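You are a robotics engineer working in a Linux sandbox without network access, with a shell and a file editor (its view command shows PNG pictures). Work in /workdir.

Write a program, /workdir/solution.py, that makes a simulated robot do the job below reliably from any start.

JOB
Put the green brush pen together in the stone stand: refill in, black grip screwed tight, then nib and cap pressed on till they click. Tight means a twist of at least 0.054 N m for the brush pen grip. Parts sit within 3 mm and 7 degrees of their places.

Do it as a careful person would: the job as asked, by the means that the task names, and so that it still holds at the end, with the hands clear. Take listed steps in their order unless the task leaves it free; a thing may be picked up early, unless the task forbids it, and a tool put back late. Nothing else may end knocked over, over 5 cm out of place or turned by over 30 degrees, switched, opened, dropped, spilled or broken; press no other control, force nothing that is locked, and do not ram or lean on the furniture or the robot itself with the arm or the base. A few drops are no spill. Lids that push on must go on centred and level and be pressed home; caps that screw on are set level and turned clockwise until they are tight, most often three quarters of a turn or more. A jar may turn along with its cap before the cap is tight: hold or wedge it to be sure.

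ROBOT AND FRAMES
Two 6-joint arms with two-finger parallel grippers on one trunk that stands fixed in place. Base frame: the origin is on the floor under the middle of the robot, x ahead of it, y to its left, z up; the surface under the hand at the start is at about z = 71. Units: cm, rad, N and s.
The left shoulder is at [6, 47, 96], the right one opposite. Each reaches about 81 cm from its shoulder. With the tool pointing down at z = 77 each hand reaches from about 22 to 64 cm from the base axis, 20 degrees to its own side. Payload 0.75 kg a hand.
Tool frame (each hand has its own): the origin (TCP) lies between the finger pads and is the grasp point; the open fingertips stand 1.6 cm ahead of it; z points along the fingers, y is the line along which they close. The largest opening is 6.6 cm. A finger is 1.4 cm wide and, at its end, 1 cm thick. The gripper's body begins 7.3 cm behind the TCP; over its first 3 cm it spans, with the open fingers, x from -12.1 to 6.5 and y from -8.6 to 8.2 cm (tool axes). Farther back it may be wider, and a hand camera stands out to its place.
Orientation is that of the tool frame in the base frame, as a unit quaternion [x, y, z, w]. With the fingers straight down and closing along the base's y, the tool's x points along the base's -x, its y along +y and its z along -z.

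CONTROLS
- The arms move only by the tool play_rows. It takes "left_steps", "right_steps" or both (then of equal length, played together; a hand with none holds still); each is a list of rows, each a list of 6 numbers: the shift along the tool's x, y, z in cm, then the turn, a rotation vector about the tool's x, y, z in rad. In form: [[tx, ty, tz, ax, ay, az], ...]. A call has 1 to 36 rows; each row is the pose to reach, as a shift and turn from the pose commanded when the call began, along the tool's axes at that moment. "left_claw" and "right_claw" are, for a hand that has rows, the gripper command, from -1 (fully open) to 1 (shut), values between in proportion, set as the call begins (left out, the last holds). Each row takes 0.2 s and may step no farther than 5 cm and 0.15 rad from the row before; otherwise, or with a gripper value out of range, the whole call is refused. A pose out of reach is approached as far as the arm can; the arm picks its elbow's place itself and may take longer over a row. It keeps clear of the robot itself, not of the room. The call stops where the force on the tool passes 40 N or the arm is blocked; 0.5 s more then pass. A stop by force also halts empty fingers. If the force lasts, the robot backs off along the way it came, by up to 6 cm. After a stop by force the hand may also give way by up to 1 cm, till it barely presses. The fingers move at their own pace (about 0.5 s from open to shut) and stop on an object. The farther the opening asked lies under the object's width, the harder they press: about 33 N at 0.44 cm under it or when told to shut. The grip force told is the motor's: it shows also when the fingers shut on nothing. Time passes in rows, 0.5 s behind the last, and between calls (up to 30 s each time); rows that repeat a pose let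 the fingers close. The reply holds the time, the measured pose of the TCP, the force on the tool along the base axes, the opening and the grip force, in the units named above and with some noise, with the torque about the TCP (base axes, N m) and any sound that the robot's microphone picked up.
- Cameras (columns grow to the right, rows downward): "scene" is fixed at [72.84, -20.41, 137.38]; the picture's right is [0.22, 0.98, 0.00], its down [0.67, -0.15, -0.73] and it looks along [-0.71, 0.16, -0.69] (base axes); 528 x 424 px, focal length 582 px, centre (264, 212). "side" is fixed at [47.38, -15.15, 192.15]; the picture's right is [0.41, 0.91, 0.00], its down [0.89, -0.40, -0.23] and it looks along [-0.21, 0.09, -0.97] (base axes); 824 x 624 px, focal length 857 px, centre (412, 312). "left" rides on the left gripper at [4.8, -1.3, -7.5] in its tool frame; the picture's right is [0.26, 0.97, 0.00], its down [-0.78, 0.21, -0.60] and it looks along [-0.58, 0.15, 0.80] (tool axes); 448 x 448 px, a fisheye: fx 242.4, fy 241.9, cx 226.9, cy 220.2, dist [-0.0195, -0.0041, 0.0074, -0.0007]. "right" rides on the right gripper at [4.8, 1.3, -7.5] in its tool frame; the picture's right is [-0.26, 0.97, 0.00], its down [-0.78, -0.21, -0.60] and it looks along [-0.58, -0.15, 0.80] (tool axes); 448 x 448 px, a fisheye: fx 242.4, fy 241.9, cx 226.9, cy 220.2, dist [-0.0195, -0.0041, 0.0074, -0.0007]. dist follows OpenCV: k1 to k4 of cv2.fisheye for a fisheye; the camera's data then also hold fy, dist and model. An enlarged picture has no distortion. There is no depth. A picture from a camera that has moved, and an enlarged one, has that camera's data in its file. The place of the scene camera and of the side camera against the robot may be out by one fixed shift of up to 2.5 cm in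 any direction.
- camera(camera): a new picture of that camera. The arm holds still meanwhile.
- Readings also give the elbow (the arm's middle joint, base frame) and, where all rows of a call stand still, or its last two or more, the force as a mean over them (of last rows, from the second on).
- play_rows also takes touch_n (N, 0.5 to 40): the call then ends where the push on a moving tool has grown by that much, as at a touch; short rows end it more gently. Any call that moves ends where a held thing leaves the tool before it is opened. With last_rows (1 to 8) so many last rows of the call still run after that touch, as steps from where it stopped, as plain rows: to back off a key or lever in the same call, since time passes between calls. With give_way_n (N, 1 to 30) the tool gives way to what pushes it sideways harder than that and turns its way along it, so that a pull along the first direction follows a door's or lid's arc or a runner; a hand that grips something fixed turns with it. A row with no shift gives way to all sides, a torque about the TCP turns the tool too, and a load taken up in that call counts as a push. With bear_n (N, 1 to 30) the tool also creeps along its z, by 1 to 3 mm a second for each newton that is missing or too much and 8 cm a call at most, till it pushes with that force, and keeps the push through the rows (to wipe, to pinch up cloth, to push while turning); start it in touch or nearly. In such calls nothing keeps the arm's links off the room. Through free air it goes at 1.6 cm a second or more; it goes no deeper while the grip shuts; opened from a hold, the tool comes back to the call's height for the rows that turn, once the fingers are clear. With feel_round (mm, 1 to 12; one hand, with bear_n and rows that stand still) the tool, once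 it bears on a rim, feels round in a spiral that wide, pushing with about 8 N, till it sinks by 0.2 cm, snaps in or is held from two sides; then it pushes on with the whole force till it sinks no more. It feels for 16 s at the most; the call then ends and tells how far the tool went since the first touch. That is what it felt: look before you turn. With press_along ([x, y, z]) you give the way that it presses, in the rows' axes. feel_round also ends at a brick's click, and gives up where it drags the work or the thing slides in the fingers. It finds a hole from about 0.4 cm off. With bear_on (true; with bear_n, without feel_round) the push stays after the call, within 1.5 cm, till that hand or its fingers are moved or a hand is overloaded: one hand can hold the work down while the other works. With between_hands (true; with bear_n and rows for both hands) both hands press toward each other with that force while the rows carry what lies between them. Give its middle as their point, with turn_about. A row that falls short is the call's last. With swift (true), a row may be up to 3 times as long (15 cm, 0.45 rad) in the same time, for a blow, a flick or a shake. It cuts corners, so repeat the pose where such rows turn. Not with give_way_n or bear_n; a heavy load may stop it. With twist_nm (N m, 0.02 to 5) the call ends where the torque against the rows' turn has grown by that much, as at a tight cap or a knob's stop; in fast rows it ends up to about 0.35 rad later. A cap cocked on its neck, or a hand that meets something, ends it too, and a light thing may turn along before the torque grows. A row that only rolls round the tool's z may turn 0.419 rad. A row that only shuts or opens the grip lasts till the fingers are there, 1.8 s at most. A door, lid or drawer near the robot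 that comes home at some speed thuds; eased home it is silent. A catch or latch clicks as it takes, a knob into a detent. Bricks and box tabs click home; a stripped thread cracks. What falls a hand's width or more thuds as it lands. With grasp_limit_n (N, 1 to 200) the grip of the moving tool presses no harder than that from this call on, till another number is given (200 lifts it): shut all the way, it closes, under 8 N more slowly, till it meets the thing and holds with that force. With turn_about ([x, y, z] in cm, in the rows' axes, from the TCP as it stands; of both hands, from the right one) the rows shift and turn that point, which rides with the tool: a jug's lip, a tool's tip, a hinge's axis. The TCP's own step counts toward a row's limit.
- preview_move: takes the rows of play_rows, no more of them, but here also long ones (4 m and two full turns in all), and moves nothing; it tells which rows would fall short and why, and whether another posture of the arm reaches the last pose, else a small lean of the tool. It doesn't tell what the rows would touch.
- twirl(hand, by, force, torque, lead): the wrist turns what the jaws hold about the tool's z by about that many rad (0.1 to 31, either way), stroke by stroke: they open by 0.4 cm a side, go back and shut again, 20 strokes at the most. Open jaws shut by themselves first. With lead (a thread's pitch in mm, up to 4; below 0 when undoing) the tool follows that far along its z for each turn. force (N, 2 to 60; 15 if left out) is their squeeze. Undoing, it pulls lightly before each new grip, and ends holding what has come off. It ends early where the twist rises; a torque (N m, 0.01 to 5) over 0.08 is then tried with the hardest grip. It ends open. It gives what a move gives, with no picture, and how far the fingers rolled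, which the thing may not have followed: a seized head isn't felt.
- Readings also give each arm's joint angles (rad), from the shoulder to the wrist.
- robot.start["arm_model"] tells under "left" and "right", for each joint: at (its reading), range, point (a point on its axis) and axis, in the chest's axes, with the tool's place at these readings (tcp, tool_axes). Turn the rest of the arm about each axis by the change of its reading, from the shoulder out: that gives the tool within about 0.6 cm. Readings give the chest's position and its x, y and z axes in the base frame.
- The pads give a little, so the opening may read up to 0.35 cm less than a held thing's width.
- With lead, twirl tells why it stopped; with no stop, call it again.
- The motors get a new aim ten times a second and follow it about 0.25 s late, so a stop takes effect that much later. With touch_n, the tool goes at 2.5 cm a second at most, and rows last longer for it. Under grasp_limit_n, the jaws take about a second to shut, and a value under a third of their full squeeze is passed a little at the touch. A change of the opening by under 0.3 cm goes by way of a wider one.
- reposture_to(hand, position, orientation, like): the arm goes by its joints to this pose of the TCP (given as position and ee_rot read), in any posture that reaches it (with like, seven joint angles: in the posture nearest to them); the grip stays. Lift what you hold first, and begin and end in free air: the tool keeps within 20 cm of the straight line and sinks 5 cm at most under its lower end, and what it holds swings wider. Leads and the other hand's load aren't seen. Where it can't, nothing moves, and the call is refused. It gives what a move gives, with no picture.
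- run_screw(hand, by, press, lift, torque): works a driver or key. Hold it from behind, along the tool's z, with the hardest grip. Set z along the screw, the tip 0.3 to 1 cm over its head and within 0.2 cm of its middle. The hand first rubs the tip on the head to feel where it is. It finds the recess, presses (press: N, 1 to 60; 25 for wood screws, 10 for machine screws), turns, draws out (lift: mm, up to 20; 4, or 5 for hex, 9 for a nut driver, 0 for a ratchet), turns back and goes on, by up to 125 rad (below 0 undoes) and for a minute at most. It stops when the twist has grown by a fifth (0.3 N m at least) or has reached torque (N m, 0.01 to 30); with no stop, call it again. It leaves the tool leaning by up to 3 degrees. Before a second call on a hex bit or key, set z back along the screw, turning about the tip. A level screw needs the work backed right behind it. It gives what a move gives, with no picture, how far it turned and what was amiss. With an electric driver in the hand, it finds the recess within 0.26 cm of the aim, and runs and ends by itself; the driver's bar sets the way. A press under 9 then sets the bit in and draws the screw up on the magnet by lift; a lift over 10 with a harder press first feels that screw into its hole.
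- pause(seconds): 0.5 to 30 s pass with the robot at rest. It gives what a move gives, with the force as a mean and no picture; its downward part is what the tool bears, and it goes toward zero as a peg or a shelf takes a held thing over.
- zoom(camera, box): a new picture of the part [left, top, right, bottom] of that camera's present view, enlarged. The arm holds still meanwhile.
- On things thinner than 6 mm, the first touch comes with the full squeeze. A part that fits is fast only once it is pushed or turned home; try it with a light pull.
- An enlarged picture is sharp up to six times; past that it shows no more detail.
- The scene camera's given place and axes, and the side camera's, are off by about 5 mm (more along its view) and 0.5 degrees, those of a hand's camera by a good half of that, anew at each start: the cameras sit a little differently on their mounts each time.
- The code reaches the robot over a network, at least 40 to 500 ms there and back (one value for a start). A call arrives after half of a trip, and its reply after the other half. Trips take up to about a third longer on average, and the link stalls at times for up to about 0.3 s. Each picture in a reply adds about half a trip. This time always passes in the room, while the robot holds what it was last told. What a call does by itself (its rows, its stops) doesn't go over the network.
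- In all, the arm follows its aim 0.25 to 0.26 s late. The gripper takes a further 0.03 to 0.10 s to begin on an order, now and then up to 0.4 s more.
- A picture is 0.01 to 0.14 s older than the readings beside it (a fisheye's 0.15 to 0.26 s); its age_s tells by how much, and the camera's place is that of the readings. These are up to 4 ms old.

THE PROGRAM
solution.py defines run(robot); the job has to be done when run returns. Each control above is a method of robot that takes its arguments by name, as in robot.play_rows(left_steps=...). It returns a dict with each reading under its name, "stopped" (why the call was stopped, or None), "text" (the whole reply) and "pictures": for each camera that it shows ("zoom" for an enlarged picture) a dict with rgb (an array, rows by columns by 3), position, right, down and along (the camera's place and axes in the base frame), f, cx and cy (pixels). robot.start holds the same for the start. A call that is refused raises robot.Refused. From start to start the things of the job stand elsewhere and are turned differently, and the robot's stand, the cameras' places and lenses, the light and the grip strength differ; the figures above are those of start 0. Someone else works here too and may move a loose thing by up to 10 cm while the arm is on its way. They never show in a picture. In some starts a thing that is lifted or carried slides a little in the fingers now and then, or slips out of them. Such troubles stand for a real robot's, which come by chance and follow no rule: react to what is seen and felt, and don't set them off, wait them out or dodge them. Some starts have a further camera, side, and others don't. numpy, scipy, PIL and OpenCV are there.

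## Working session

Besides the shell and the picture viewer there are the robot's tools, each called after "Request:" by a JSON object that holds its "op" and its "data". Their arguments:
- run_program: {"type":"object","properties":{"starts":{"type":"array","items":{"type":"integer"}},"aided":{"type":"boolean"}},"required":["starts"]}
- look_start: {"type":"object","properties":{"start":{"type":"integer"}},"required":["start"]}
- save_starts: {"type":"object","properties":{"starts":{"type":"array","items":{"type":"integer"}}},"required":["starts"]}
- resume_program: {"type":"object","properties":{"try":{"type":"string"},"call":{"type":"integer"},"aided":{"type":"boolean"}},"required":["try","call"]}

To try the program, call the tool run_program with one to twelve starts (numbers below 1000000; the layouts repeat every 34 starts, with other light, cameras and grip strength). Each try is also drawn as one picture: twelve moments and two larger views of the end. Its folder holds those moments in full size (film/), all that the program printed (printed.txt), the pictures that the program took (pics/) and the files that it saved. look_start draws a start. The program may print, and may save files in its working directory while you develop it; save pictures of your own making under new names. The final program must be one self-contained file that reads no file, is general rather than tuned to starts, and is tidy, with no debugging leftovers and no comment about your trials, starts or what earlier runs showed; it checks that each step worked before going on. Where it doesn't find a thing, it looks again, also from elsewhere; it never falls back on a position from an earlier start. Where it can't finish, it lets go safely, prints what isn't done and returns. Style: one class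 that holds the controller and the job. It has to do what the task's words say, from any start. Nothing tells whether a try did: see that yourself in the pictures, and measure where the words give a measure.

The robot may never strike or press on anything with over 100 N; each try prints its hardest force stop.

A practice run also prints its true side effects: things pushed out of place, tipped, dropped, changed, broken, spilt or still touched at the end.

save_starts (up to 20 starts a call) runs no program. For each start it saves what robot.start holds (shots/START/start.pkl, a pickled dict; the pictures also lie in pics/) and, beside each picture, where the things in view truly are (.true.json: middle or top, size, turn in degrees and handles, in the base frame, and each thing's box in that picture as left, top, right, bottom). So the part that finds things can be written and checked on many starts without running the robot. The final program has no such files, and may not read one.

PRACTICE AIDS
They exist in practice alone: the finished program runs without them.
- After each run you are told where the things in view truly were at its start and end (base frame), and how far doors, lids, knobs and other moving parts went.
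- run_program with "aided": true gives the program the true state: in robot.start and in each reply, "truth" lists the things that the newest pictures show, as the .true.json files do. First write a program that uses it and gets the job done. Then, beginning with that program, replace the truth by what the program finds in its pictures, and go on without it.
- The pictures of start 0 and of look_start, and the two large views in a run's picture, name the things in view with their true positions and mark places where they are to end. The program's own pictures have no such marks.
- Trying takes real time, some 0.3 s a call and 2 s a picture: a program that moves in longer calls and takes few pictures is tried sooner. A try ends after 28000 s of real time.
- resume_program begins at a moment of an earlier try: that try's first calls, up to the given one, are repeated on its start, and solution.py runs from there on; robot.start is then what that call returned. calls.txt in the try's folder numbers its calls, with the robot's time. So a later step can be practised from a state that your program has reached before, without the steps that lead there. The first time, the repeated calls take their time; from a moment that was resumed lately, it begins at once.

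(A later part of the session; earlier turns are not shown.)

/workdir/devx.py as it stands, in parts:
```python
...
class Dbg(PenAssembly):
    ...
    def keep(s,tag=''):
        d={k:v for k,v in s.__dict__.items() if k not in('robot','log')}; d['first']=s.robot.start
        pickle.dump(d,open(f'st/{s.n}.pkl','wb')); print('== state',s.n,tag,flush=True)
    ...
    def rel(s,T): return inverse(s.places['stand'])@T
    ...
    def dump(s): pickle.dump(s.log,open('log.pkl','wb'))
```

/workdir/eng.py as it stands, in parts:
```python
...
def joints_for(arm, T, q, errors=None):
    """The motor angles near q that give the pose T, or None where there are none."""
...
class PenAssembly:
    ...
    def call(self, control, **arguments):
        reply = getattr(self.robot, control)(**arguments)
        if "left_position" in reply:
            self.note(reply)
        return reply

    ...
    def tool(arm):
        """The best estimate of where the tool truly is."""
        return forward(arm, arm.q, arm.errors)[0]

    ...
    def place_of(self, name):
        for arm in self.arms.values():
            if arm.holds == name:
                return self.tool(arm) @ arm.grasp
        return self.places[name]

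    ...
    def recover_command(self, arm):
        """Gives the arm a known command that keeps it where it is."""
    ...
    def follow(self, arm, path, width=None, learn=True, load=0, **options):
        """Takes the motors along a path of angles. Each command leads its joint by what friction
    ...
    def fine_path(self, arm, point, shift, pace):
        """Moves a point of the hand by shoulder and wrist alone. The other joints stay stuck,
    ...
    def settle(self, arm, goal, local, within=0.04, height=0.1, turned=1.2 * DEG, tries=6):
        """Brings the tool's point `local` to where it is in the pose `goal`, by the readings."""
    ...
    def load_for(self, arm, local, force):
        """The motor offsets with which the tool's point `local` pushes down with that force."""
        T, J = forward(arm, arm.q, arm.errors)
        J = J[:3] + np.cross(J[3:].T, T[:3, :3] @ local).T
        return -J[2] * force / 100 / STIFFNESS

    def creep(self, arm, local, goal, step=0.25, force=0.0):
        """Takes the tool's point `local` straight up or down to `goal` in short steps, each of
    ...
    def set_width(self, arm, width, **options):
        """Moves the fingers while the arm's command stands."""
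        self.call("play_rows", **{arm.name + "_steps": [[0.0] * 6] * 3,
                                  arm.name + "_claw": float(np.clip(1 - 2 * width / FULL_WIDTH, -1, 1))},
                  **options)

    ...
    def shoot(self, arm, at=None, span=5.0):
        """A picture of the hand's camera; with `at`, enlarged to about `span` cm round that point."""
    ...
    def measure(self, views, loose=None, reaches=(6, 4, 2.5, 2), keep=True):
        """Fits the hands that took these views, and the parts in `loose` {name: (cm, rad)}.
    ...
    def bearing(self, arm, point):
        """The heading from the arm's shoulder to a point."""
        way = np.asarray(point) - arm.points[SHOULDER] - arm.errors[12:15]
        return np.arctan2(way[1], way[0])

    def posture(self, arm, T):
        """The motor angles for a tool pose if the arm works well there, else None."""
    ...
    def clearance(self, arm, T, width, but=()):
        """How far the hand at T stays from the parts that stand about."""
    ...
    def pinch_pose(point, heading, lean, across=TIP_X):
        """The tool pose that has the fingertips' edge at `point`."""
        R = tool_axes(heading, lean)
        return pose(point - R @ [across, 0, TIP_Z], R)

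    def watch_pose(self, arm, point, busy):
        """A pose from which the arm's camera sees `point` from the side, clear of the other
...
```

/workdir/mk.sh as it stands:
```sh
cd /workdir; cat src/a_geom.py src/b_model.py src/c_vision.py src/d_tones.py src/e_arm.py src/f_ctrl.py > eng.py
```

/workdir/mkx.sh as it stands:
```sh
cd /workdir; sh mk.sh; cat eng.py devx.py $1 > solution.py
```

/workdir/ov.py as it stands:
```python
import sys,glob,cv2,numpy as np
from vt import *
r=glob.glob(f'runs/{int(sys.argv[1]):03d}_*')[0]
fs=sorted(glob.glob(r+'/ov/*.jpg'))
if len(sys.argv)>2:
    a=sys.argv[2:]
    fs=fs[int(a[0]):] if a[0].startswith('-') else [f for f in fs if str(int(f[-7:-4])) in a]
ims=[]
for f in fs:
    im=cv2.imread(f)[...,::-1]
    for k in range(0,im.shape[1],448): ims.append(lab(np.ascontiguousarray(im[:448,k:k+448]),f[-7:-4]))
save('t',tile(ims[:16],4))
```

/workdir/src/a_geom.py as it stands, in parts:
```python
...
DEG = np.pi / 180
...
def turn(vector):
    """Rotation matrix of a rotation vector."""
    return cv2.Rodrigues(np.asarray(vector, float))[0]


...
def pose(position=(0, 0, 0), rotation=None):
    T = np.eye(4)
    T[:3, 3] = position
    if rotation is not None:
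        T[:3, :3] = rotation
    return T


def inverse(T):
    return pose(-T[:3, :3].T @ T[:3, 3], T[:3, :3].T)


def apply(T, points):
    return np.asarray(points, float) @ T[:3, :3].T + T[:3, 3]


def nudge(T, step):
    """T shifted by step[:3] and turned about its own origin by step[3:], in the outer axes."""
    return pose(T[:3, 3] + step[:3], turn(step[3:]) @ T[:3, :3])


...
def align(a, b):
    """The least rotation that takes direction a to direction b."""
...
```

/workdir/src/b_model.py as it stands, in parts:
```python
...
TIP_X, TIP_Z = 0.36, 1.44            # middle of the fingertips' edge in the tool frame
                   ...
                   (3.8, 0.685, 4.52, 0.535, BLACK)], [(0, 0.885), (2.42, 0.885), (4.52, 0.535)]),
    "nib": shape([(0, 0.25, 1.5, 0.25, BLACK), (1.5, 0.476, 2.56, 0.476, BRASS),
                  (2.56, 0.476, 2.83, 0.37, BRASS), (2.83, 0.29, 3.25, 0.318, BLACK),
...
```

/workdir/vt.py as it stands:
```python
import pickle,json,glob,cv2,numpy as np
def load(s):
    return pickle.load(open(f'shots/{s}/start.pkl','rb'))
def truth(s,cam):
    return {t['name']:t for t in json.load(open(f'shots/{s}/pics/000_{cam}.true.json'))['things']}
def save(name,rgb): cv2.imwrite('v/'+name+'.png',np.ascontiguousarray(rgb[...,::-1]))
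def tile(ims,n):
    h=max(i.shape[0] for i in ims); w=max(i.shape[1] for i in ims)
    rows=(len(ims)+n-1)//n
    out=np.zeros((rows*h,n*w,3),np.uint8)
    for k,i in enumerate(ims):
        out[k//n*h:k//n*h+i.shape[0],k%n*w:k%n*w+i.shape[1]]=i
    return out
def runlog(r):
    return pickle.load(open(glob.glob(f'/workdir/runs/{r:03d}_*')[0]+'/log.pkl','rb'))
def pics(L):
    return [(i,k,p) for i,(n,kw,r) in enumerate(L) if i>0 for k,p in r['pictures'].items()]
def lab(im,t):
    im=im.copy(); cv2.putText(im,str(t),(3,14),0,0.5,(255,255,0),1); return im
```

```bash
cd /workdir; grep -h "brush pen grip" runs/011_start6/printed.txt runs/012_start6/printed.txt | cut -c1-400; cat runs/011_start6/printed.txt | cut -c1-150 | head -70; tail -5 runs/012_start6/calls.txt | cut -c1-300
```

```text
{'name': 'brush pen grip', 'centre': [39.2, -12.0, 83.9], 'size': [1.7, 1.7, 4.5], 'yaw': 129.0, 'tilt': 4, 'foot_top_z': [81.6, 86.3]} {'name': 'brush pen barrel', 'centre': [39.1, -11.9, 77.4], 'size': [1.6, 1.8, 9.2], 'yaw': -90.0, 'tilt': 2, 'foot_top_z': [72.8, 82.1]}
{'name': 'brush pen grip', 'centre': [39.1, -12.0, 83.5], 'size': [1.7, 1.7, 4.5], 'yaw': -146.0, 'tilt': 1, 'foot_top_z': [81.3, 85.8]} {'name': 'brush pen barrel', 'centre': [39.1, -12.0, 77.4], 'size': [1.6, 1.8, 9.2], 'yaw': -91.0, 'tilt': 1, 'foot_top_z': [72.8, 82.0]}
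{'name': 'brush pen grip', 'centre': [39.1, -12.1, 83.5], 'size': [1.7, 1.7, 4.5], 'yaw': -59.0, 'tilt': 1, 'foot_top_z': [81.2, 85.7]} {'name': 'brush pen barrel', 'centre': [39.0, -12.0, 77.4], 'size': [1.6, 1.8, 9.2], 'yaw': -92.0, 'tilt': 1, 'foot_top_z': [72.8, 82.0]}
{'name': 'brush pen grip', 'centre': [39.1, -12.1, 83.4], 'size': [1.7, 1.7, 4.5], 'yaw': 25.0, 'tilt': 1, 'foot_top_z': [81.1, 85.6]} {'name': 'brush pen barrel', 'centre': [39.0, -12.0, 77.4], 'size': [1.6, 1.8, 9.2], 'yaw': -92.0, 'tilt': 1, 'foot_top_z': [72.8, 82.1]}
{'name': 'brush pen grip', 'centre': [39.3, -11.9, 83.3], 'size': [1.7, 1.7, 4.5], 'yaw': -158.0, 'tilt': 2, 'foot_top_z': [81.0, 85.6]} {'name': 'brush pen barrel', 'centre': [39.1, -12.0, 77.4], 'size': [1.6, 1.8, 9.2], 'yaw': -90.0, 'tilt': 2, 'foot_top_z': [72.8, 82.1]}
{'name': 'brush pen grip', 'centre': [39.2, -12.0, 83.3], 'size': [1.7, 1.7, 4.5], 'yaw': 159.0, 'tilt': 1, 'foot_top_z': [81.0, 85.6]} {'name': 'brush pen barrel', 'centre': [39.1, -12.0, 77.5], 'size': [1.6, 1.8, 9.2], 'yaw': -90.0, 'tilt': 1, 'foot_top_z': [72.8, 82.1]}
54 !! play_rows None ["left hand out of reach, approached as far as the arm can: row 7 (row 7: the arm would meet the robot's body; short by 0.6 cm an
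54 l mv 2 by [-3.51  2.07 -0.14] miss [0.71 0.15 0.4 ] dq [-10  -7   4 -23   6  24] F [  5.9 -14.6  -5.4] w 6.6
55 see ok l.stand=99/108 l.barrel=39/42 l.refill=36/40 l.nib=29/34 l.cap=16/17 l.grip=6/9 0.2s
57 roll 0.60 lead [-0.  5. -1. 10.  1. -1.] M [-0.12  0.21  0.  ] F [4.9 3.9 4.5] z 83.96 w 1.75
58 roll 1.11 lead [-0.  5. -3.  9. -0. -5.] M [-0.11  0.12  0.11] F [-4.1 -4.2  3.4] z 83.87 w 1.75
59 roll 1.60 lead [-0.  4. -3.  9. -1.  1.] M [ 0.06 -0.05  0.06] F [-5.7 -5.6  1.6] z 83.86 w 1.75
60 roll 2.10 lead [-1.  4. -4. 10. -2.  3.] M [-0.03 -0.09  0.09] F [-4.3 -4.7  2.1] z 83.84 w 1.75
61 roll 2.60 lead [-0.  2. -0.  7. -7.  3.] M [ 0.06 -0.18  0.09] F [-8.7 -8.3  2.3] z 83.83 w 1.75
62 see ok l.stand=12/12 l.barrel=118/137 l.grip=19/82 0.2s
      barrel [-0.    0.01 -2.75] tilt [0.43 0.95]
{'name': 'brush pen grip', 'centre': [39.2, -12.0, 83.9], 'size': [1.7, 1.7, 4.5], 'yaw': 129.0, 'tilt': 4, 'foot_top_z': [81.6, 86.3]} {'name': 'brus
== state 62 
64 roll 0.21 lead [  1.   2.  -1.   9.  -2. -10.] M [ 0.06 -0.09 -0.01] F [-8.6 -7.8  2.2] z 83.81 w 2.72
65 roll -2.19 lead [  1.   1.   1.   7.  -5. -10.] M [ 0.17 -0.1  -0.09] F [-7.6 -7.5  2.1] z 83.80 w 2.72
67 roll -1.40 lead [ 2. -1.  3.  8. -7.  8.] M [ 0.12 -0.12  0.08] F [-5.  -4.4  4.1] z 83.78 w 1.75
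68 roll -0.60 lead [ 0.  1. -1.  8. -6.  3.] M [ 0.15 -0.27  0.09] F [-2.1 -0.5  4.8] z 83.75 w 1.75
69 roll 0.21 lead [ -3.  -0.   1.   9. -10.  -3.] M [-0.14  0.1   0.05] F [-1.4 -0.8  6.5] z 83.75 w 1.75
70 roll 1.00 lead [-5.  0. -2.  8. -2. -2.] M [-0.41  0.19  0.09] F [2.4 4.9 6.2] z 83.70 w 1.75
71 roll 1.80 lead [-3. -0. -1.  4. -1.  7.] M [ 0.15 -0.24  0.08] F [-6.  -4.4  1.5] z 83.69 w 1.75
72 roll 2.60 lead [-2. -1.  0.  5. -0.  6.] M [ 0.   -0.11  0.09] F [-2.5 -2.4  1.1] z 83.68 w 1.75
73 see ok l.stand=24/24 l.barrel=124/150 l.grip=9/67 0.2s
      barrel [-0.01  0.   -2.75] tilt [0.1  0.31]
{'name': 'brush pen grip', 'centre': [39.1, -12.0, 83.5], 'size': [1.7, 1.7, 4.5], 'yaw': -146.0, 'tilt': 1, 'foot_top_z': [81.3, 85.8]} {'name': 'bru
== state 73 
75 roll 0.21 lead [ 0. -2.  1.  7. -3. -8.] M [ 0.29 -0.16 -0.1 ] F [-7.1 -7.4  0.7] z 83.66 w 2.65
76 roll -2.19 lead [-0. -2.  0. 12.  2. -7.] M [-0.26  0.15 -0.01] F [3.5 3.5 2.4] z 83.65 w 2.65
78 roll -1.40 lead [ 1. -2. -2. 10. -1.  6.] M [-0.16 -0.04  0.11] F [-3.7 -3.9  1.1] z 83.57 w 1.77
79 roll -0.60 lead [-1. -2. -1. 12. -8.  1.] M [ 0.18 -0.3   0.11] F [-10.4 -10.8   0.7] z 83.57 w 1.77
80 roll 0.20 lead [-2. -3. -1.  5. -8.  6.] M [-0.25  0.03  0.11] F [-4.8 -3.5  3.7] z 83.55 w 1.77
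81 roll 1.00 lead [-3. -4.  1.  4. -9.  4.] M [-0.16  0.07  0.08] F [-6.3 -4.5  2. ] z 83.56 w 1.77
82 roll 1.80 lead [-4. -4. -0.  3. -4.  1.] M [ 0.09  0.08 -0.02] F [-4.5 -3.   0.5] z 83.55 w 1.77
83 roll 2.60 lead [-3. -4. -0.  5.  3. -2.] M [-0.09  0.3  -0.02] F [4.2 5.2 1.7] z 83.52 w 1.77
84 see ok l.stand=24/24 l.barrel=116/142 l.grip=0/65 0.3s
      barrel [-0.01 -0.   -2.74] tilt [-0.06 -0.03]
{'name': 'brush pen grip', 'centre': [39.1, -12.1, 83.5], 'size': [1.7, 1.7, 4.5], 'yaw': -59.0, 'tilt': 1, 'foot_top_z': [81.2, 85.7]} {'name': 'brus
== state 84 
86 roll 0.21 lead [  0.  -4.  -1.   8.   3. -10.] M [-0.17  0.25 -0.1 ] F [7.3 7.3 2.5] z 83.48 w 2.65
87 roll -2.19 lead [  0.  -5.  -0.  13.  -4. -11.] M [-0.2   0.24 -0.09] F [0.9 0.5 1.7] z 83.47 w 2.65
89 roll -1.39 lead [ 0. -6.  1. 11. -4. -2.] M [-0.19  0.29  0.03] F [ 0.4 -0.7  1.7] z 83.47 w 1.73
90 roll -0.60 lead [-0. -6.  1. 10. -5.  3.] M [-0.16  0.2   0.05] F [-0.5  1.4  2.8] z 83.46 w 1.73
91 roll 0.21 lead [-3. -5. -2.  9. -2. -5.] M [ 0.11 -0.05  0.06] F [-2.2 -2.1  2.5] z 83.43 w 1.73
92 roll 1.00 lead [-4. -5. -3.  9. -0. -1.] M [-0.22  0.19  0.06] F [5.9 6.2 2.3] z 83.42 w 1.73
93 roll 1.81 lead [-4. -5. -2. 10.  1. -4.] M [0.01 0.08 0.  ] F [1.  2.4 0.7] z 83.42 w 1.72
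94 roll 2.61 lead [-3. -5. -2.  9. -0. -5.] M [0.01 0.08 0.  ] F [-2.3 -1.7  0.2] z 83.43 w 1.72
95 see ok l.stand=25/25 l.barrel=102/113 l.grip=4/81 0.2s
      barrel [-0.01 -0.   -2.73] tilt [ 0.04 -0.04]
{'name': 'brush pen grip', 'centre': [39.1, -12.1, 83.4], 'size': [1.7, 1.7, 4.5], 'yaw': 25.0, 'tilt': 1, 'foot_top_z': [81.1, 85.6]} {'name': 'brush
== state 95 
97 roll 0.21 lead [ -1.  -6.  -0.  13.  -1. -10.] M [-0.25  0.2  -0.04] F [3.2 3.9 0.4] z 83.45 w 2.73
98 roll -2.19 lead [ 0. -6.  3. 11. -4. -4.] M [-0.2   0.09 -0.01] F [1.1 1.9 0.8] z 83.51 w 2.73
135 242.3 s play_rows
136 244.3 s play_rows
137 246.4 s play_rows
138 249.5 s play_rows
139 249.5 s camera
```

```bash
cd /workdir; python - <<'E'
from vt import *
import glob
L=runlog(12); L0=runlog(11)
ims=[lab(p['rgb'],f'11:{i}') for i,k,p in pics(L0) if k=='zoom']+[lab(p['rgb'],f'12:{i}') for i,k,p in pics(L) if k=='zoom']
ims=[np.clip((i/255.)**.6*300,0,255).astype(np.uint8) for i in ims]
print([i.shape for i in ims])
save('t',tile(ims,3))
print(L[5][2]['text'])
E
```

```text
[(448, 448, 3), (448, 448, 3), (448, 448, 3), (448, 448, 3), (448, 448, 3), (448, 448, 3)]
clock: 182.6
left_position: [19.5, -0.06, 84.03]
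left_ee_rot: [0.238, 0.921, -0.097, 0.294]
left_ft_force: [1.5, -1.0, -0.8]
left_mean force: [1.72, -0.14, -1.19]
left_wrist_torque: [0.01, -0.01, 0.05]
left_gripper_width: 6.59
left_grip_force: 0.1
left_joint angles: [1.482, 0.457, 0.0, 1.85, -0.915, 0.625, 1.682]
left_elbow: [7.62, 28.71, 120.49]
right_position: [39.25, -12.05, 83.59]
right_ee_rot: [0.887, -0.462, -0.014, 0.012]
right_ft_force: [3.4, 1.8, 2.1]
right_mean force: [-0.55, -0.61, 0.65]
right_wrist_torque: [-0.09, 0.25, 0.02]
right_gripper_width: 1.71
right_grip_force: 9.7
right_joint angles: [0.803, 0.611, 0.0, 1.429, 0.021, 1.131, -1.389]
right_elbow: [21.16, -31.27, 117.02]
right joints allow a turn about the tool's z of: [4.363, -1.571]
chest position: [0.01, -0.02, 96.01]
chest axes: [[1.0, 0.0, 0.0], [0.0, 1.0, 0.0], [0.0, 0.0, 1.0]]
```

View /workdir/v/t.png

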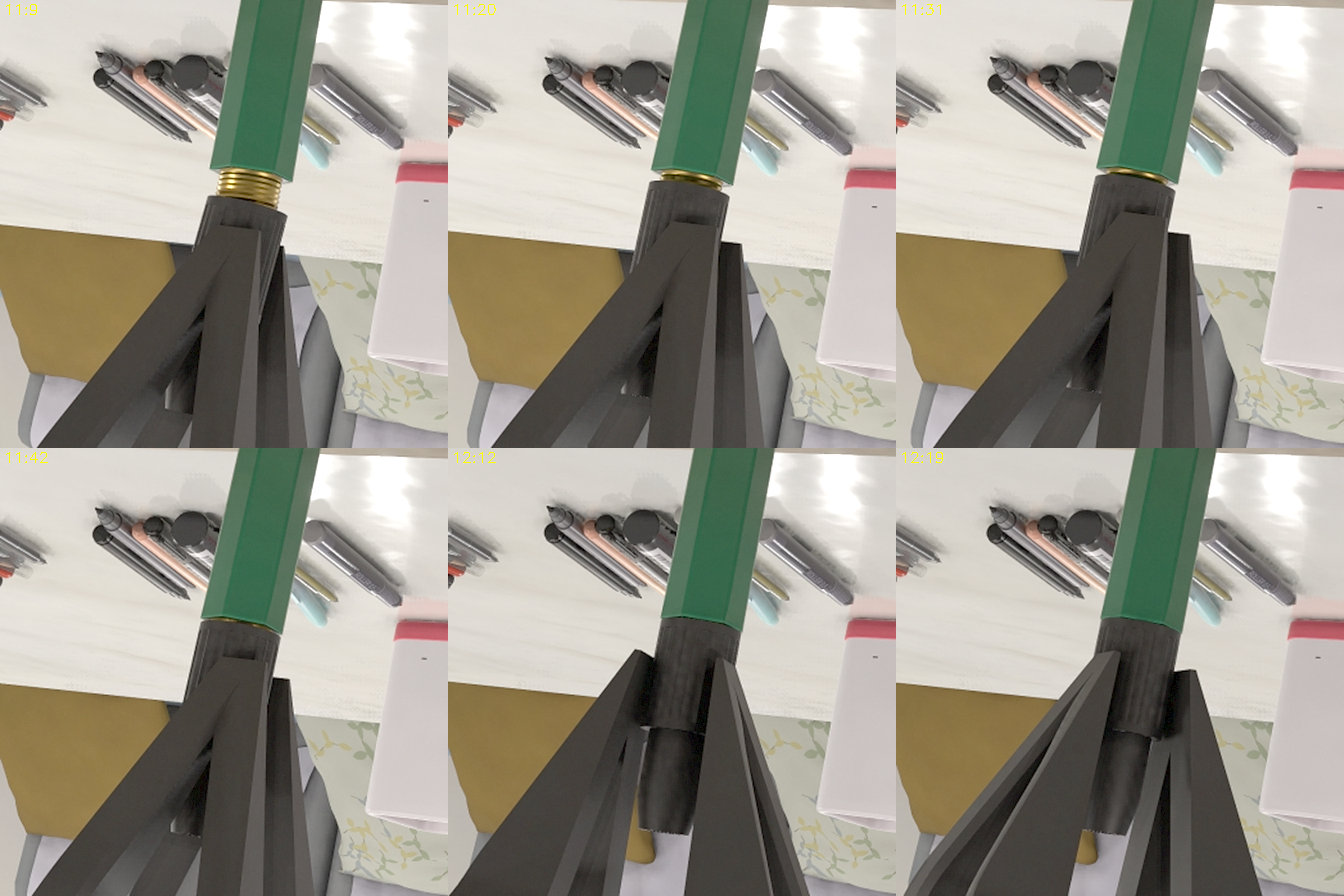

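```bash
cd /workdir; cat > x7.py <<'E'
def run(robot):
    d=Dbg(robot,'/workdir/runs/012_start6/st/119.pkl'); d.log=[('start',{},robot.start)]
    try: go(d)
    finally: d.dump()
def go(d):
    a=d.arms['right']; w=d.arms['left']
    top=apply(d.places['barrel'],[0,0,9.16])
    def see(): d.measure([d.shoot(w,top+[0,0,0],4)],{'barrel':(.03,.01)}); print(d.truth['brush pen grip']['yaw'],d.truth['brush pen grip']['foot_top_z'],d.truth['brush pen barrel']['yaw'])
    def roll(by,hold=2,pace=.2):
        n=int(abs(by)/pace)+1
        rows=[[0,0,0,0,0,by*(i+1)/n] for i in range(n)]+[[0,0,0,0,0,by]]*hold
        d.call('play_rows',right_steps=rows); a.command=a.command@pose(rotation=turn([0,0,by]))
        qc=joints_for(a,a.command,a.q)
        print(d.n,'roll %.2f'%a.q[5],'lead',np.round((qc-a.q)*1e3),'M',a.torque,'F',a.force,'z %.2f'%d.tool(a)[2,3],'w',a.width,flush=True)
    d.places['grip']=d.places['barrel']@pose([0,0,8.22])
    p=apply(d.places['grip'],[0,0,1.0]); T=d.pinch_pose(p,d.bearing(a,p),0,across=0.1)
    d.go(a,T,pace=.8); d.measure([d.shoot(a)]); d.settle(a,T,[0,0,TIP_Z],within=.06,height=.15)
    roll(-1.5,0,.4); see(); d.set_width(a,0,grasp_limit_n=12)
    for k in range(9):
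        roll(.3)
        if k%3==2: see()
    d.set_width(a,0,grasp_limit_n=200)
    for k in range(6):
        roll(.15,pace=.05)
        if k%2: see()
    d.set_width(a,3); roll(-a.q[5],0,.4)
    d.recover_command(a)
    d.go(a,nudge(d.tool(a),[0,0,6,0,0,0]))
    d.go(a,nudge(d.tool(a),[-8,-12,2,0,0,0]))
    # refill out of the way
    p=apply(d.places['refill'],[0,0,9.0]); T=d.pinch_pose(p,d.bearing(w,p),20*DEG)
    d.go(w,nudge(d.tool(w),[0,0,5,0,0,0]),nudge(T,[0,0,7,0,0,0]),nudge(T,[0,0,3,0,0,0]),width=3.0); d.measure([d.shoot(w)],{'refill':(.05,.02)})
    d.go(w,T,pace=.8); d.set_width(w,0,grasp_limit_n=15); d.places.pop('refill')
    d.go(w,nudge(d.tool(w),[0,0,4,0,0,0]),pace=.6); d.go(w,nudge(d.tool(w),[0,12,-3,0,0,0])); d.set_width(w,3)
    d.go(w,nudge(d.tool(w),[0,0,4,0,0,0]))
    d.keep('screwed')
    for name,a,w,zp,wd,hover,mouth,seat in (('nib',w,a,1.95,2.2,.4,12.74,11.24),('cap',a,w,2.2,3,3.5,12.74,10.64)):
        top=apply(d.places['barrel'],[0,0,mouth])
        def pick(): 
            p=apply(d.places[name],[0,0,zp]); return d.pinch_pose(p,d.bearing(a,p),lean)
        lean=(22 if name=='nib' else 10)*DEG
        T=pick(); G=d.pinch_pose(top+[0,0,zp],d.bearing(a,top),lean)
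        print('postures',d.posture(a,T),d.posture(a,G),'clear',d.clearance(a,T,wd,but=[name]))
        d.go(w,nudge(d.tool(w),[0,0,2,0,0,0]),d.watch_pose(w,top,[G,T]),width=6.6); d.measure([d.shoot(w)])
        d.go(a,nudge(d.tool(a),[0,0,5,0,0,0]),nudge(T,[0,0,12,0,0,0]),nudge(T,[0,0,4,0,0,0]),width=wd); d.measure([d.shoot(a)],{name:(.05,.02)})
        T=pick(); d.go(a,nudge(T,[0,0,.5,0,0,0]),pace=.6); d.measure([d.shoot(a)],{name:(.05,.02)})
        T=pick(); d.settle(a,T,[TIP_X,0,TIP_Z],within=.06,height=.1)
        d.set_width(a,0,grasp_limit_n=200); print('width',a.width,d.reply[a.name+'_grip_force'])
        a.holds=name; a.grasp=inverse(d.tool(a))@d.places.pop(name)
        d.measure([d.shoot(a)],{name:(.1,.03)})
        d.creep(a,a.grasp[:3,3],d.place_of(name)[:3,3]+[0,0,1.7])
        d.go(a,nudge(d.tool(a),[0,0,top[2]+hover+1-d.place_of(name)[2,3],0,0,0]),pace=2)
        d.measure([d.shoot(a)],{name:(.1,.1)})
        def aim(h):
            P=d.place_of(name); Tt=d.tool(a); top=apply(d.places['grip'],[0,0,4.52+h])
            R=align(P[:3,2],d.places['grip'][:3,2])
            return pose(top+R@(Tt[:3,3]-P[:3,3]),R@Tt[:3,:3])
        def see(h=1): d.measure([d.shoot(a,top+[0,0,h],6),d.shoot(w,top+[0,0,h],6)],{name:(.1,.03),'barrel':(.03,.01),'grip':(.1,.01)})
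        d.go(a,aim(hover+1),pace=1.5)
        for h in (hover,.4):
            see(h+1); d.settle(a,aim(h),a.grasp[:3,3],within=.04,height=.2,tries=4)
        see(); d.keep('aligned')
        goal=apply(d.places['grip'],[0,0,seat-8.22-.3])
        print(d.creep(a,a.grasp[:3,3],goal)); see()
        for F in (3,6,9,12,16,20,25):
            here=d.place_of(name)[:3,3]
            d.follow(a,d.fine_path(a,here,np.array([0,0,-.15]),.15),learn=False,load=d.load_for(a,a.grasp[:3,3],F))
            print('F',F,'z',d.rel(d.place_of(name))[2,3]+2.8)
        see(); d.keep('pressed')
        d.follow(a,[a.q],learn=False)
        d.set_width(a,wd+.6); d.places[name]=d.place_of(name); a.holds=None
        d.go(a,nudge(d.tool(a),[0,0,5,0,0,0]),pace=1.2); see()
        print([t for n,t in d.truth.items() if n in('brush nib','green brush pen cap','brush pen grip')]); d.keep('done')
E
sh mkx.sh x7.py
```

```text
(no output)
```

Request:
{"op": "resume_program", "data": {"try": "012_start6", "call": 119, "aided": true}}

```text
start 6: the program crashed; ended at 315 s after 65 calls; force stops 0; side effects: bp nib is still touched; picture: runs/013_start6/film.png
truly, at the start (base frame, cm): ink refill middle [39.0, -2.4, 78.2], turned -90.0 degrees; brush pen grip middle [39.0, -17.0, 77.1], turned -90.0 degrees; brush nib middle [39.0, -7.0, 76.3], turned -90.0 degrees; green brush pen cap middle [39.0, -21.6, 77.4], turned -90.0 degrees; brush pen barrel middle [39.0, -12.0, 77.4], turned -90.0 degrees; stone pen stand middle [37.0, -12.0, 73.3], turned -90.0 degrees; sponge middle [62.0, 4.0, 72.6]
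truly, at the end (base frame, cm): ink refill middle [39.2, 9.6, 76.0], turned -88.0 degrees; brush pen grip middle [39.0, -12.0, 83.2], turned 125.0 degrees; brush nib middle [39.1, -7.2, 89.0], turned -90.0 degrees; green brush pen cap middle [39.0, -21.6, 77.4], turned -90.0 degrees; brush pen barrel middle [39.0, -12.0, 77.4], turned -93.0 degrees; stone pen stand middle [37.0, -12.0, 73.3], turned -90.0 degrees; sponge middle [62.0, 4.0, 72.6]; left table drawer middle [44.2, -32.0, 61.2], slid to 0.0 (shut 0.0, open 28.0); grey rollerball pen middle [68.4, -23.5, 71.5], turned -92.0 degrees; olive gel pen middle [68.3, -27.1, 71.4], turned -94.0 degrees; broad pen nib middle [62.6, -33.4, 71.4], turned to 0.0 degrees (shut 0.0, open 2.0); long double marker cap middle [65.2, -31.7, 71.6], turned 81.0 degrees; thick black marker middle [68.2, -29.7, 71.8], turned -97.0 degrees; dried-out brown marker middle [73.7, 9.6, 71.7], turned -90.0 degrees; grey twin-tip pen middle [68.7, -34.4, 71.4], turned -100.0 degrees; peach gel pen middle [69.6, -33.5, 71.5], turned -99.0 degrees
truly, parts that move: left table drawer slides from 0 (shut) to 280 (open) mm: 0 at the start, 0 to 0 on the way, 0 at the end; broad pen nib turns from 0 (shut) to 2 (open) degrees: 0 at the start, 0 to 0 on the way, 0 at the end; pen button slides from 0 (shut) to 5 (open) mm: -0 at the start, -0 to -0 on the way, -0 at the end
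0.01] [-0.04  0.06 -0.01]
      nib [ 0.01  4.98 -1.49] tilt [ 0.19 -0.28]
169 l mv 2 by [ 0.05 -0.02 -0.4 ] miss [-0.03 -0.01  0.14] dq [ 1 -4  3  0 -1  1] F [-0.1 -0.1 -0.1] w 2.22
170 l mv 1 by [ 0.03  0.01 -0.14] miss [-0.06  0.07 -0.19] dq [ 0  2  3  2 -1 -2] F [-3.7  6.2 -1.3] w 2.22
171 l mv 1 by [ 0.06 -0.07  0.19] miss [-0.03  0.06 -0.17] dq [ 0  1  3 -2 -3  2] F [-2.9  5.6 -2.3] w 2.22
172 l mv 1 by [ 0.03 -0.05  0.17] miss [-0.02 -0.03 -0.2 ] dq [ 0  2  4  4 -9 -1] F [ 5.4 -7.7 -2. ] w 2.22
173 l mv 1 by [0.02 0.03 0.2 ] miss [-0.03  0.   -0.19] dq [ 0  3  1  0 -4 -1] F [ 10.7 -15.8   0.2] w 2.22
174 l mv 1 by [ 0.02 -0.    0.19] miss [-0.1   0.14 -0.17] dq [ 1  1  3 -3  4  0] F [ 0.2  0.1 -1.3] w 2.22
width 0.87 33.1
176 see ok l.stand=164/169 l.nib=32/36 0.3s
      nib [ 0.01  4.97 -1.46] tilt [ 0.25 -0.29] tips at [-0.1   0.15  1.78] axis in tool [-21.78   0.54]
177 l mv 2 by [-0.    0.    0.25] miss [-0.03  0.01 -0.2 ] dq [ 0  2  3  3 -6 -2] F [  7.8 -13.8   0. ] w 0.87
178 l mv 2 by [ 0.03 -0.    0.25] miss [-0.08  0.05 -0.23] dq [ 1  3  2  0 -1  1] F [ 10.2 -14.7  -0.3] w 0.87
179 l mv 2 by [ 0.07 -0.05  0.25] miss [-0.04 -0.01 -0.1 ] dq [ 0  3 -3  1  3  2] F [-4.5  7.9 -1.2] w 0.87
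180 l mv 4 by [0.04 0.   0.5 ] miss [-0.04 -0.01 -0.26] dq [ 0  8 -7  3  5  0] F [-0.4  0.1 -4.2] w 0.87
181 l mv 2 by [0.04 0.   0.25] miss [ 0.01 -0.01 -0.04] dq [ 0  1 -1  2  0 -2] F [  8.9 -14.8  -0.5] w 0.87
182 l mv 4 by [-0.01  0.01  0.5 ] miss [ 0.01 -0.14  0.51] dq [ 0 -9  2  3 -2 -2] F [ 3.7 -7.1 -0.3] w 0.87
183 l mv 6 by [-0.07  0.04 11.21] miss [ 0.14  0.02 -0.19] dq [-2  6 -6 -2  2 -1] F [ 11.  -17.4   2.1] w 0.87
184 see ok l.stand=154/157 l.barrel=38/47 l.cap=28/29 l.grip=40/42 l.nib=50/52 0.2s
      left corr [-0.06 -0.05  0.02] [-0.07  0.15 -0.05]
      nib [ 0.15  4.74 11.26] tilt [-0.72  0.81] tips at [-0.12  0.17  1.77] axis in tool [-20.58   0.17]
Traceback (most recent call last):
  File "solution.py", line 929, in run
    try: go(d)
         ~~^^^
  File "solution.py", line 985, in go
    d.go(a,aim(hover+1),pace=1.5)
    ~~~~^^^^^^^^^^^^^^^^^^^^^^^^^
  File "solution.py", line 639, in go
    raise Setback(f"the {arm.name} hand can't reach where it has to go")
<run_path>.Setback: the left hand can't reach where it has to go
```

```bash
cd /workdir; cut -c1-170 runs/013_start6/printed.txt | head -75; python ov.py 13
```

```text
120 r mv 7 by [-0.1   0.   -5.33] miss [-0.14 -0.04 -0.23] dq [2 4 2 0 1 0] F [-1.9 -0.6 -1. ] w 2.97
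121 see ok r.stand=207/213 r.barrel=10/36 r.cap=25/47 r.grip=64/84 0.2s
      right corr [ 0.01 -0.05  0.01] [ 0.11  0.08 -0.08]
122 r mv 1 by [0.13 0.09 0.22] miss [ 0.02 -0.05 -0.19] dq [ 0  4  0 -4 -1  0] F [ 7.   7.4 -0.6] w 2.97
123 r mv 1 by [-0.02  0.05  0.19] miss [-0.06 -0.1   0.04] dq [-1 -5  8  2 -4 -4] F [5.1 6.1 0.1] w 2.97
124 r mv 1 by [0.05 0.09 0.  ] miss [ 0.01  0.05 -0.01] dq [-1  0  0  5 -2 -6] F [ 3.6  4.4 -1. ] w 2.97
125 roll -1.46 lead [  1. -22.  -5.   2.   2. -13.] M [ 0.26 -0.17 -0.02] F [ 0.4 -0.8 -1.3] z 83.58 w 2.97
126 see ok l.stand=0/12 l.barrel=117/125 l.grip=137/178 0.2s
      barrel [-0.02 -0.02 -2.73] tilt [0.13 0.04]
159.0 [81.0, 85.5] -90.0
128 roll -1.19 lead [  1. -20.  -8.   1.  -1.  11.] M [-0.15  0.09  0.14] F [ 0.3 -0.5  0.1] z 83.59 w 1.73
129 roll -0.89 lead [  2. -20.  -9.  -0.  -1.  15.] M [0.04 0.08 0.11] F [ 1.2 -0.3  0.3] z 83.58 w 1.73
130 roll -0.59 lead [  1. -21.  -7.  -2.  -3.  13.] M [-0.07  0.19  0.09] F [-1.7 -0.5  0.2] z 83.60 w 1.73
131 see ok l.stand=32/32 l.barrel=123/125 l.grip=75/93 0.2s
      barrel [-0.02 -0.02 -2.73] tilt [-0.01  0.04]
125.0 [81.0, 85.5] -94.0
132 roll -0.29 lead [ -1. -21.  -7.  -2.   5.   9.] M [ 0.3  -0.14  0.08] F [-0.2 -0.7  0.4] z 83.59 w 1.69
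133 roll 0.02 lead [ -1. -21.  -7.   1.  -0.   7.] M [ 0.24 -0.23  0.09] F [-2.7 -2.1  0.6] z 83.58 w 1.75
134 roll 0.31 lead [ -1. -22.  -4.   3.  -2.  16.] M [ 0.2  -0.32  0.19] F [-2.9 -3.2 -0.6] z 83.60 w 1.72
135 see ok l.stand=24/24 l.barrel=121/123 l.grip=73/96 0.2s
      barrel [-0.02 -0.02 -2.73] tilt [-0.11  0.04]
124.0 [81.0, 85.5] -94.0
136 roll 0.61 lead [  0. -22.  -6.   0.  -0.  12.] M [-0.4   0.12  0.16] F [3.7 2.4 1.6] z 83.61 w 1.73
137 roll 0.91 lead [  0. -21.  -6.   2.   1.   9.] M [-0.27  0.33  0.08] F [7.3 7.3 1.7] z 83.61 w 1.73
138 roll 1.22 lead [  2. -22.  -5.   2.  -2.   6.] M [-0.36  0.23  0.1 ] F [ 0.5  0.  -0.4] z 83.59 w 1.75
139 see ok l.stand=24/24 l.barrel=120/121 l.grip=124/149 0.2s
      barrel [-0.02 -0.01 -2.73] tilt [-0.08  0.14]
125.0 [81.0, 85.5] -94.0
141 roll 1.34 lead [  2. -23.  -4.   4.  -3.  27.] M [-0.04 -0.24  0.35] F [-1.9 -2.   0.1] z 83.59 w 1.68
142 roll 1.50 lead [  2. -22.  -5.   5.  -3.  25.] M [-0.03 -0.21  0.37] F [-0.1 -1.7 -0.1] z 83.59 w 1.69
143 see ok l.stand=23/23 l.barrel=119/122 l.grip=124/154 0.2s
      barrel [-0.02 -0.02 -2.73] tilt [-0.13  0.07]
122.0 [81.0, 85.5] -96.0
144 roll 1.66 lead [  3. -23.  -4.   2.  -5.  12.] M [-0.16  0.13  0.17] F [ 1.2 -1.9  0.4] z 83.59 w 1.67
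145 roll 1.81 lead [  1. -21.  -7.   5.  -2.  14.] M [-0.14  0.21  0.21] F [ 1.6 -0.4  1.2] z 83.58 w 1.68
146 see ok l.stand=24/24 l.barrel=117/122 l.grip=108/122 0.2s
      barrel [-0.03 -0.03 -2.73] tilt [-0.14  0.09]
123.0 [81.0, 85.5] -95.0
147 roll 1.95 lead [ -1. -22.  -5.   6.  -6.  23.] M [-0.16  0.2   0.29] F [0.3 0.  0.3] z 83.60 w 1.65
148 roll 2.11 lead [ -2. -21.  -7.   6.  -4.  15.] M [-0.01 -0.03  0.28] F [-2.4 -3.4  0. ] z 83.60 w 1.7
149 see ok l.stand=24/24 l.barrel=117/122 l.grip=95/113 0.2s
      barrel [-0.03 -0.03 -2.73] tilt [-0.2   0.07]
123.0 [81.0, 85.5] -95.0
151 roll 0.01 lead [ -1. -20.  -7.   1.  -1. -11.] M [-0.03 -0.1   0.02] F [-5.9 -4.4 -1.9] z 83.64 w 2.98
153 r mv 3 by [-0.02  0.01  6.  ] miss [ 0.05 -0.03 -0.2 ] dq [ 0  4  0 -2 -1  3] F [ 3.9  4.2 -1. ] w 2.98
154 r mv 6 by [ -7.99 -11.99   1.98] miss [0.19 0.23 0.24] dq [ 1 -1 -8  1 -1  0] F [8.6 7.2 1.7] w 2.98
155 l mv 13 by [19.3  -2.34  2.92] miss [-0.19  0.02 -0.34] dq [ 2  3  5  0 -3 -1] F [-4.3  6.2 -1.7] w 3.0
156 see ok l.stand=167/167 l.barrel=11/11 l.refill=55/60 l.nib=38/38 0.2s
      left corr [ 0.04 -0.02  0.02] [-0.03 -0.1  -0.04]
      refill [ 0.01  9.61 -2.4 ] tilt [0.07 0.05]
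157 l mv 4 by [ 0.17 -0.01 -2.68] miss [-0.05  0.03 -0.34] dq [ 1  7 -4 -4  4  2] F [0.1 1.  0.5] w 3.0
159 l mv 7 by [-0.03  0.02  4.  ] miss [ 0.07 -0.01 -0.56] dq [-1 14 -8  0  3 -2] F [  9.8 -12.4  -1. ] w 0.91
160 l mv 5 by [ 0.09 12.   -3.05] miss [0.01 0.18 0.2 ] dq [-4 -9 10  6 -6 -9] F [-1.9  1.9 -0.4] w 0.91
162 l mv 2 by [-0.04  0.01  4.01] miss [0.01 0.08 0.09] dq [ 0 -6  8 -2 -8  6] F [ 3.7 -3.7 -1.5] w 3.02
== state 162 screwed
postures [ 1.02  0.96  1.03  0.03  0.75 -0.01] None clear 2.3191997537734657
163 r mv 7 by [-4.85  3.84 -0.17] miss [0.05 0.04 0.53] dq [ -2 -17   1   3  -2   0] F [1.9 0.5 1.6] w 6.59
164 see ok r.stand=165/166 r.barrel=32/32 r.nib=33/33 r.cap=29/30 r.grip=33/40 0.2s
165 l mv 14 by [  0.02 -16.81  -6.57] miss [-0.08  0.11  0.02] dq [ 0 -5 10  2 -3 -3] F [-8.3 13.  -1.5] w 2.22
166 see ok l.stand=196/199 l.barrel=5/5 l.nib=48/48 0.2s
      nib [ 0.    4.99 -1.49] tilt [ 0.05 -0.22]
167 l mv 6 by [ 0.08 -0.12 -3.52] miss [-0.09  0.   -0.1 ] dq [ 3  3 -3 -6  4 10] F [-6.6 10.4 -0.6] w 2.22
168 see ok l.stand=168/171 l.nib=59/59 l.grip=8/13 0.3s
      left corr [0.05 0.   0.01] [-0.04  0.06 -0.01]
      nib [ 0.01  4.98 -1.49] tilt [ 0.19 -0.28]
169 l mv 2 by [ 0.05 -0.02 -0.4 ] miss [-0.03 -0.01  0.14] dq [ 1 -4  3  0 -1  1] F [-0.1 -0.1 -0.1] w 2.22
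170 l mv 1 by [ 0.03  0.01 -0.14] miss [-0.06  0.07 -0.19] dq [ 0  2  3  2 -1 -2] F [-3.7  6.2 -1.3] w 2.22
171 l mv 1 by [ 0.06 -0.07  0.19] miss [-0.03  0.06 -0.17] dq [ 0  1  3 -2 -3  2] F [-2.9  5.6 -2.3] w 2.22
172 l mv 1 by [ 0.03 -0.05  0.17] miss [-0.02 -0.03 -0.2 ] dq [ 0  2  4  4 -9 -1] F [ 5.4 -7.7 -2. ] w 2.22
173 l mv 1 by [0.02 0.03 0.2 ] miss [-0.03  0.   -0.19] dq [ 0  3  1  0 -4 -1] F [ 10.7 -15.8   0.2] w 2.22
174 l mv 1 by [ 0.02 -0.    0.19] miss [-0.1   0.14 -0.17] dq [ 1  1  3 -3  4  0] F [ 0.2  0.1 -1.3] w 2.22
width 0.87 33.1
176 see ok l.stand=164/169 l.nib=32/36 0.3s
      nib [ 0.01  4.97 -1.46] tilt [ 0.25 -0.29] tips at [-0.1   0.15  1.78] axis in tool [-21.78   0.54]
177 l mv 2 by [-0.    0.    0.25] miss [-0.03  0.01 -0.2 ] dq [ 0  2  3  3 -6 -2] F [  7.8 -13.8   0. ] w 0.87
```

View /workdir/v/t.png

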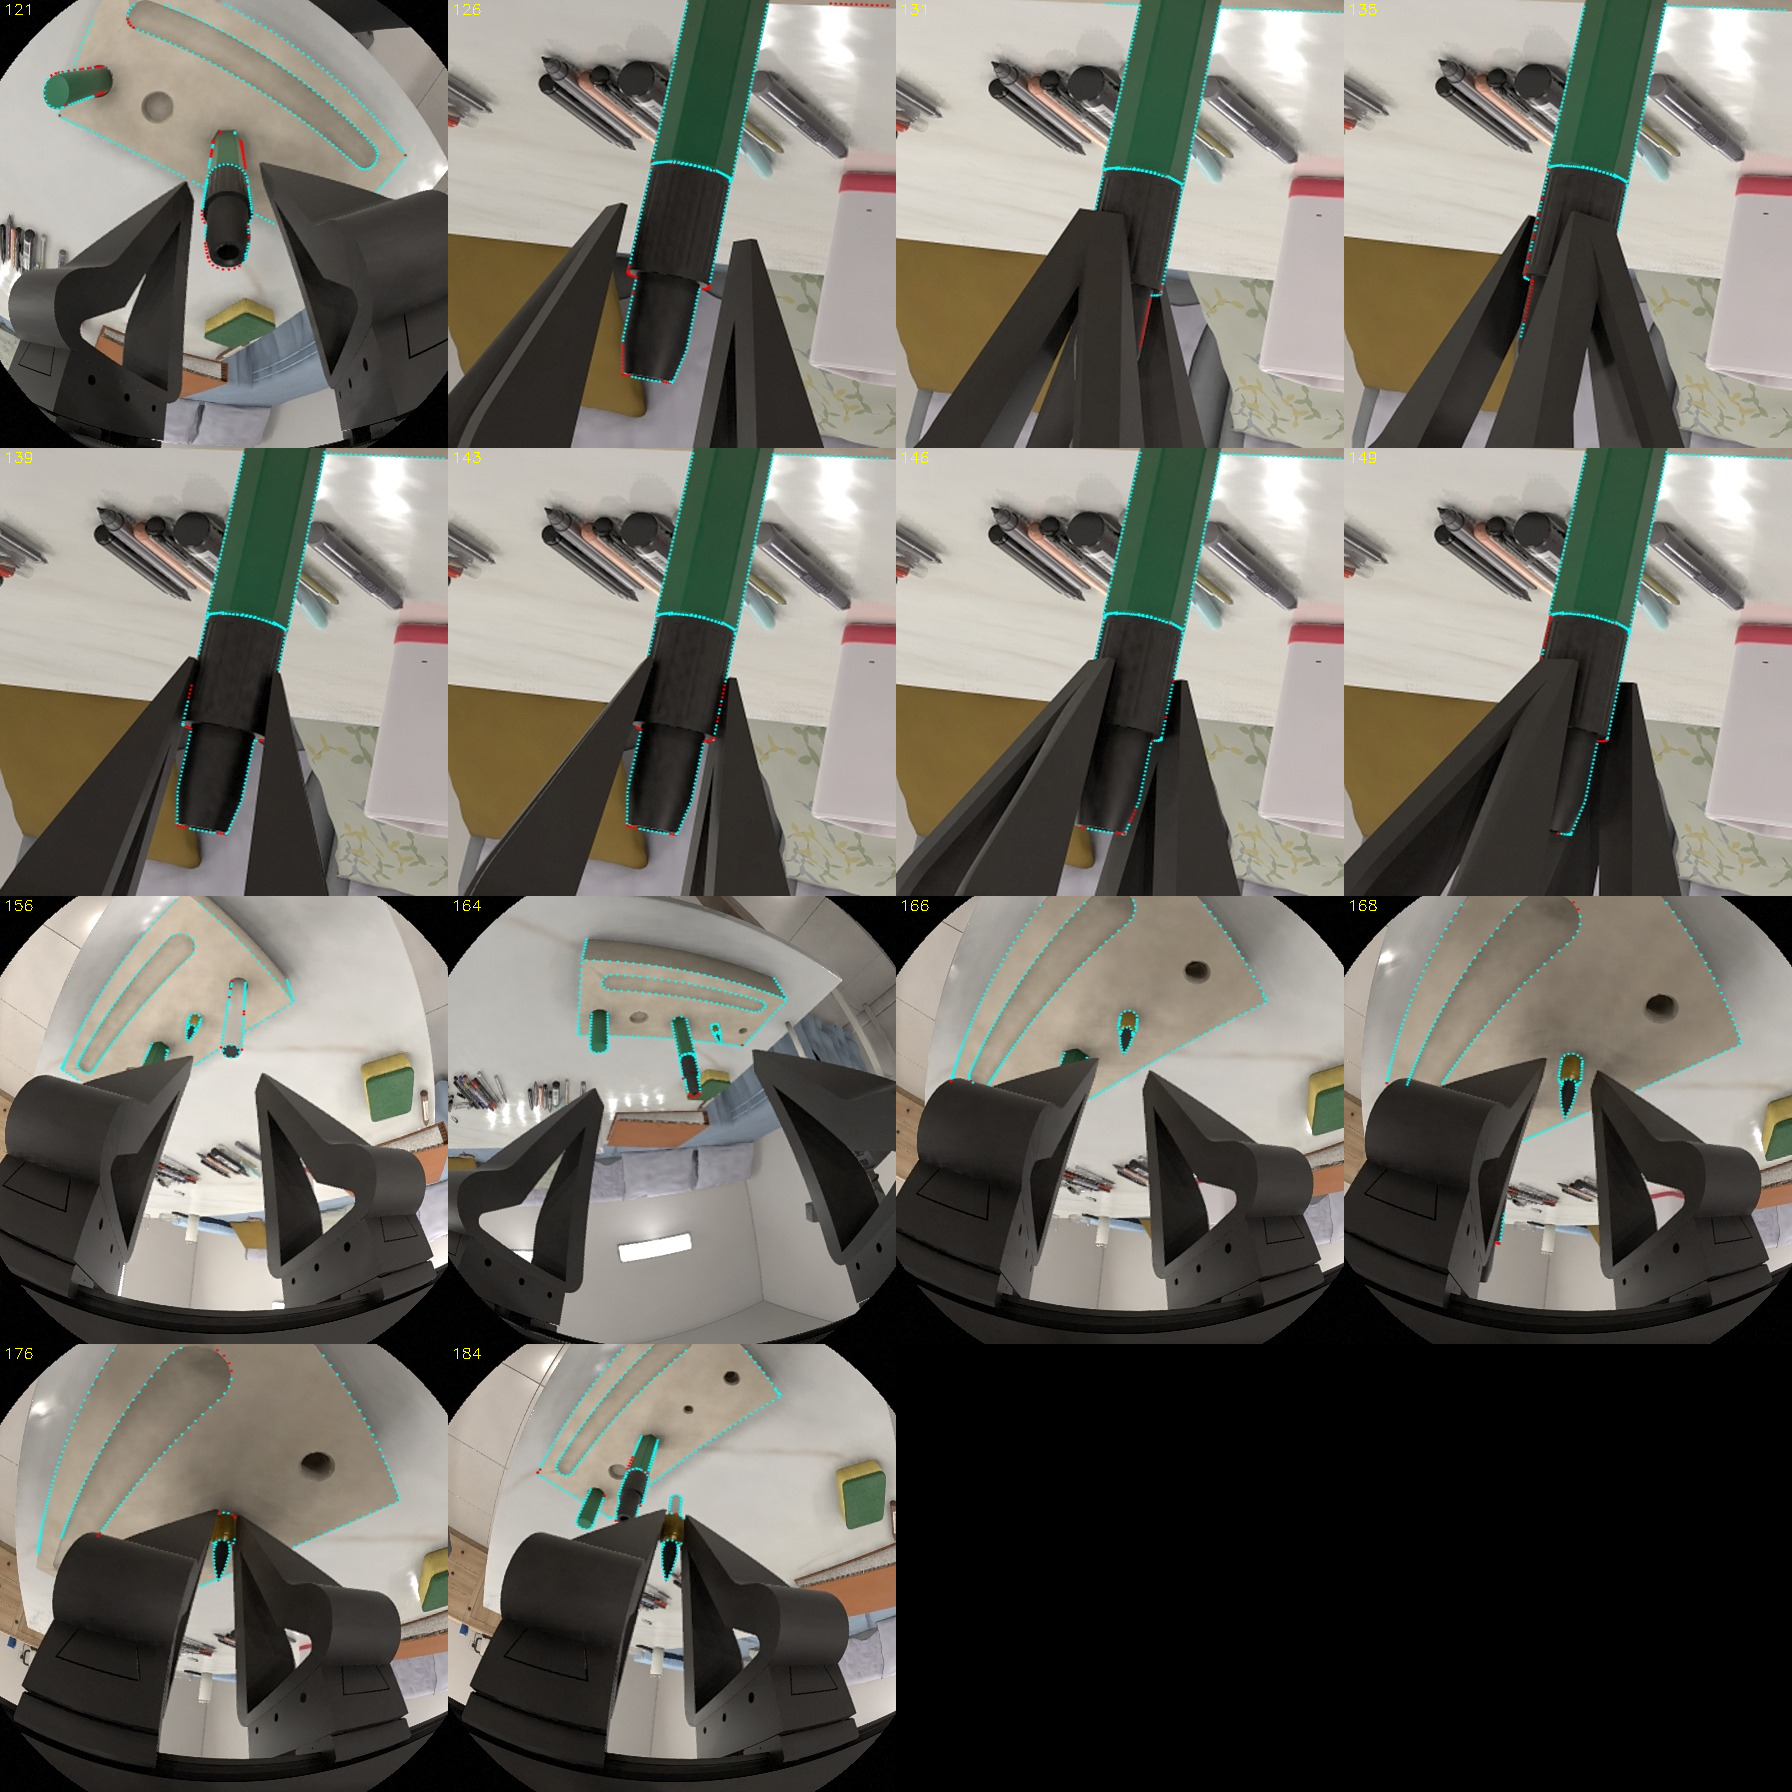

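```bash
cd /workdir
python - <<'E'
s=open('x7.py').read()
a=s.index("    top=apply(d.places['barrel'],[0,0,9.16])"); b=s.index("    for name,a,w,zp")
s=s[:a]+s[b:]
s=s.replace("runs/012_start6/st/119.pkl","runs/013_start6/st/162.pkl").replace("(22 if name=='nib' else 10)","(38 if name=='nib' else 10)").replace("within=.06,height=.1)","within=.1,height=.2)").replace("('nib',w,a,1.95","('nib',w,a,2.1")
open('x8.py','w').write(s)
E
sed -i 's/"nib": shape(\[(0, 0.25, 1.5, 0.25, BLACK)/"nib": shape([(0, 0.25, 1.5, 0.25, WHITE)/' src/b_model.py; sh mkx.sh x8.py
```

```text
(no output)
```

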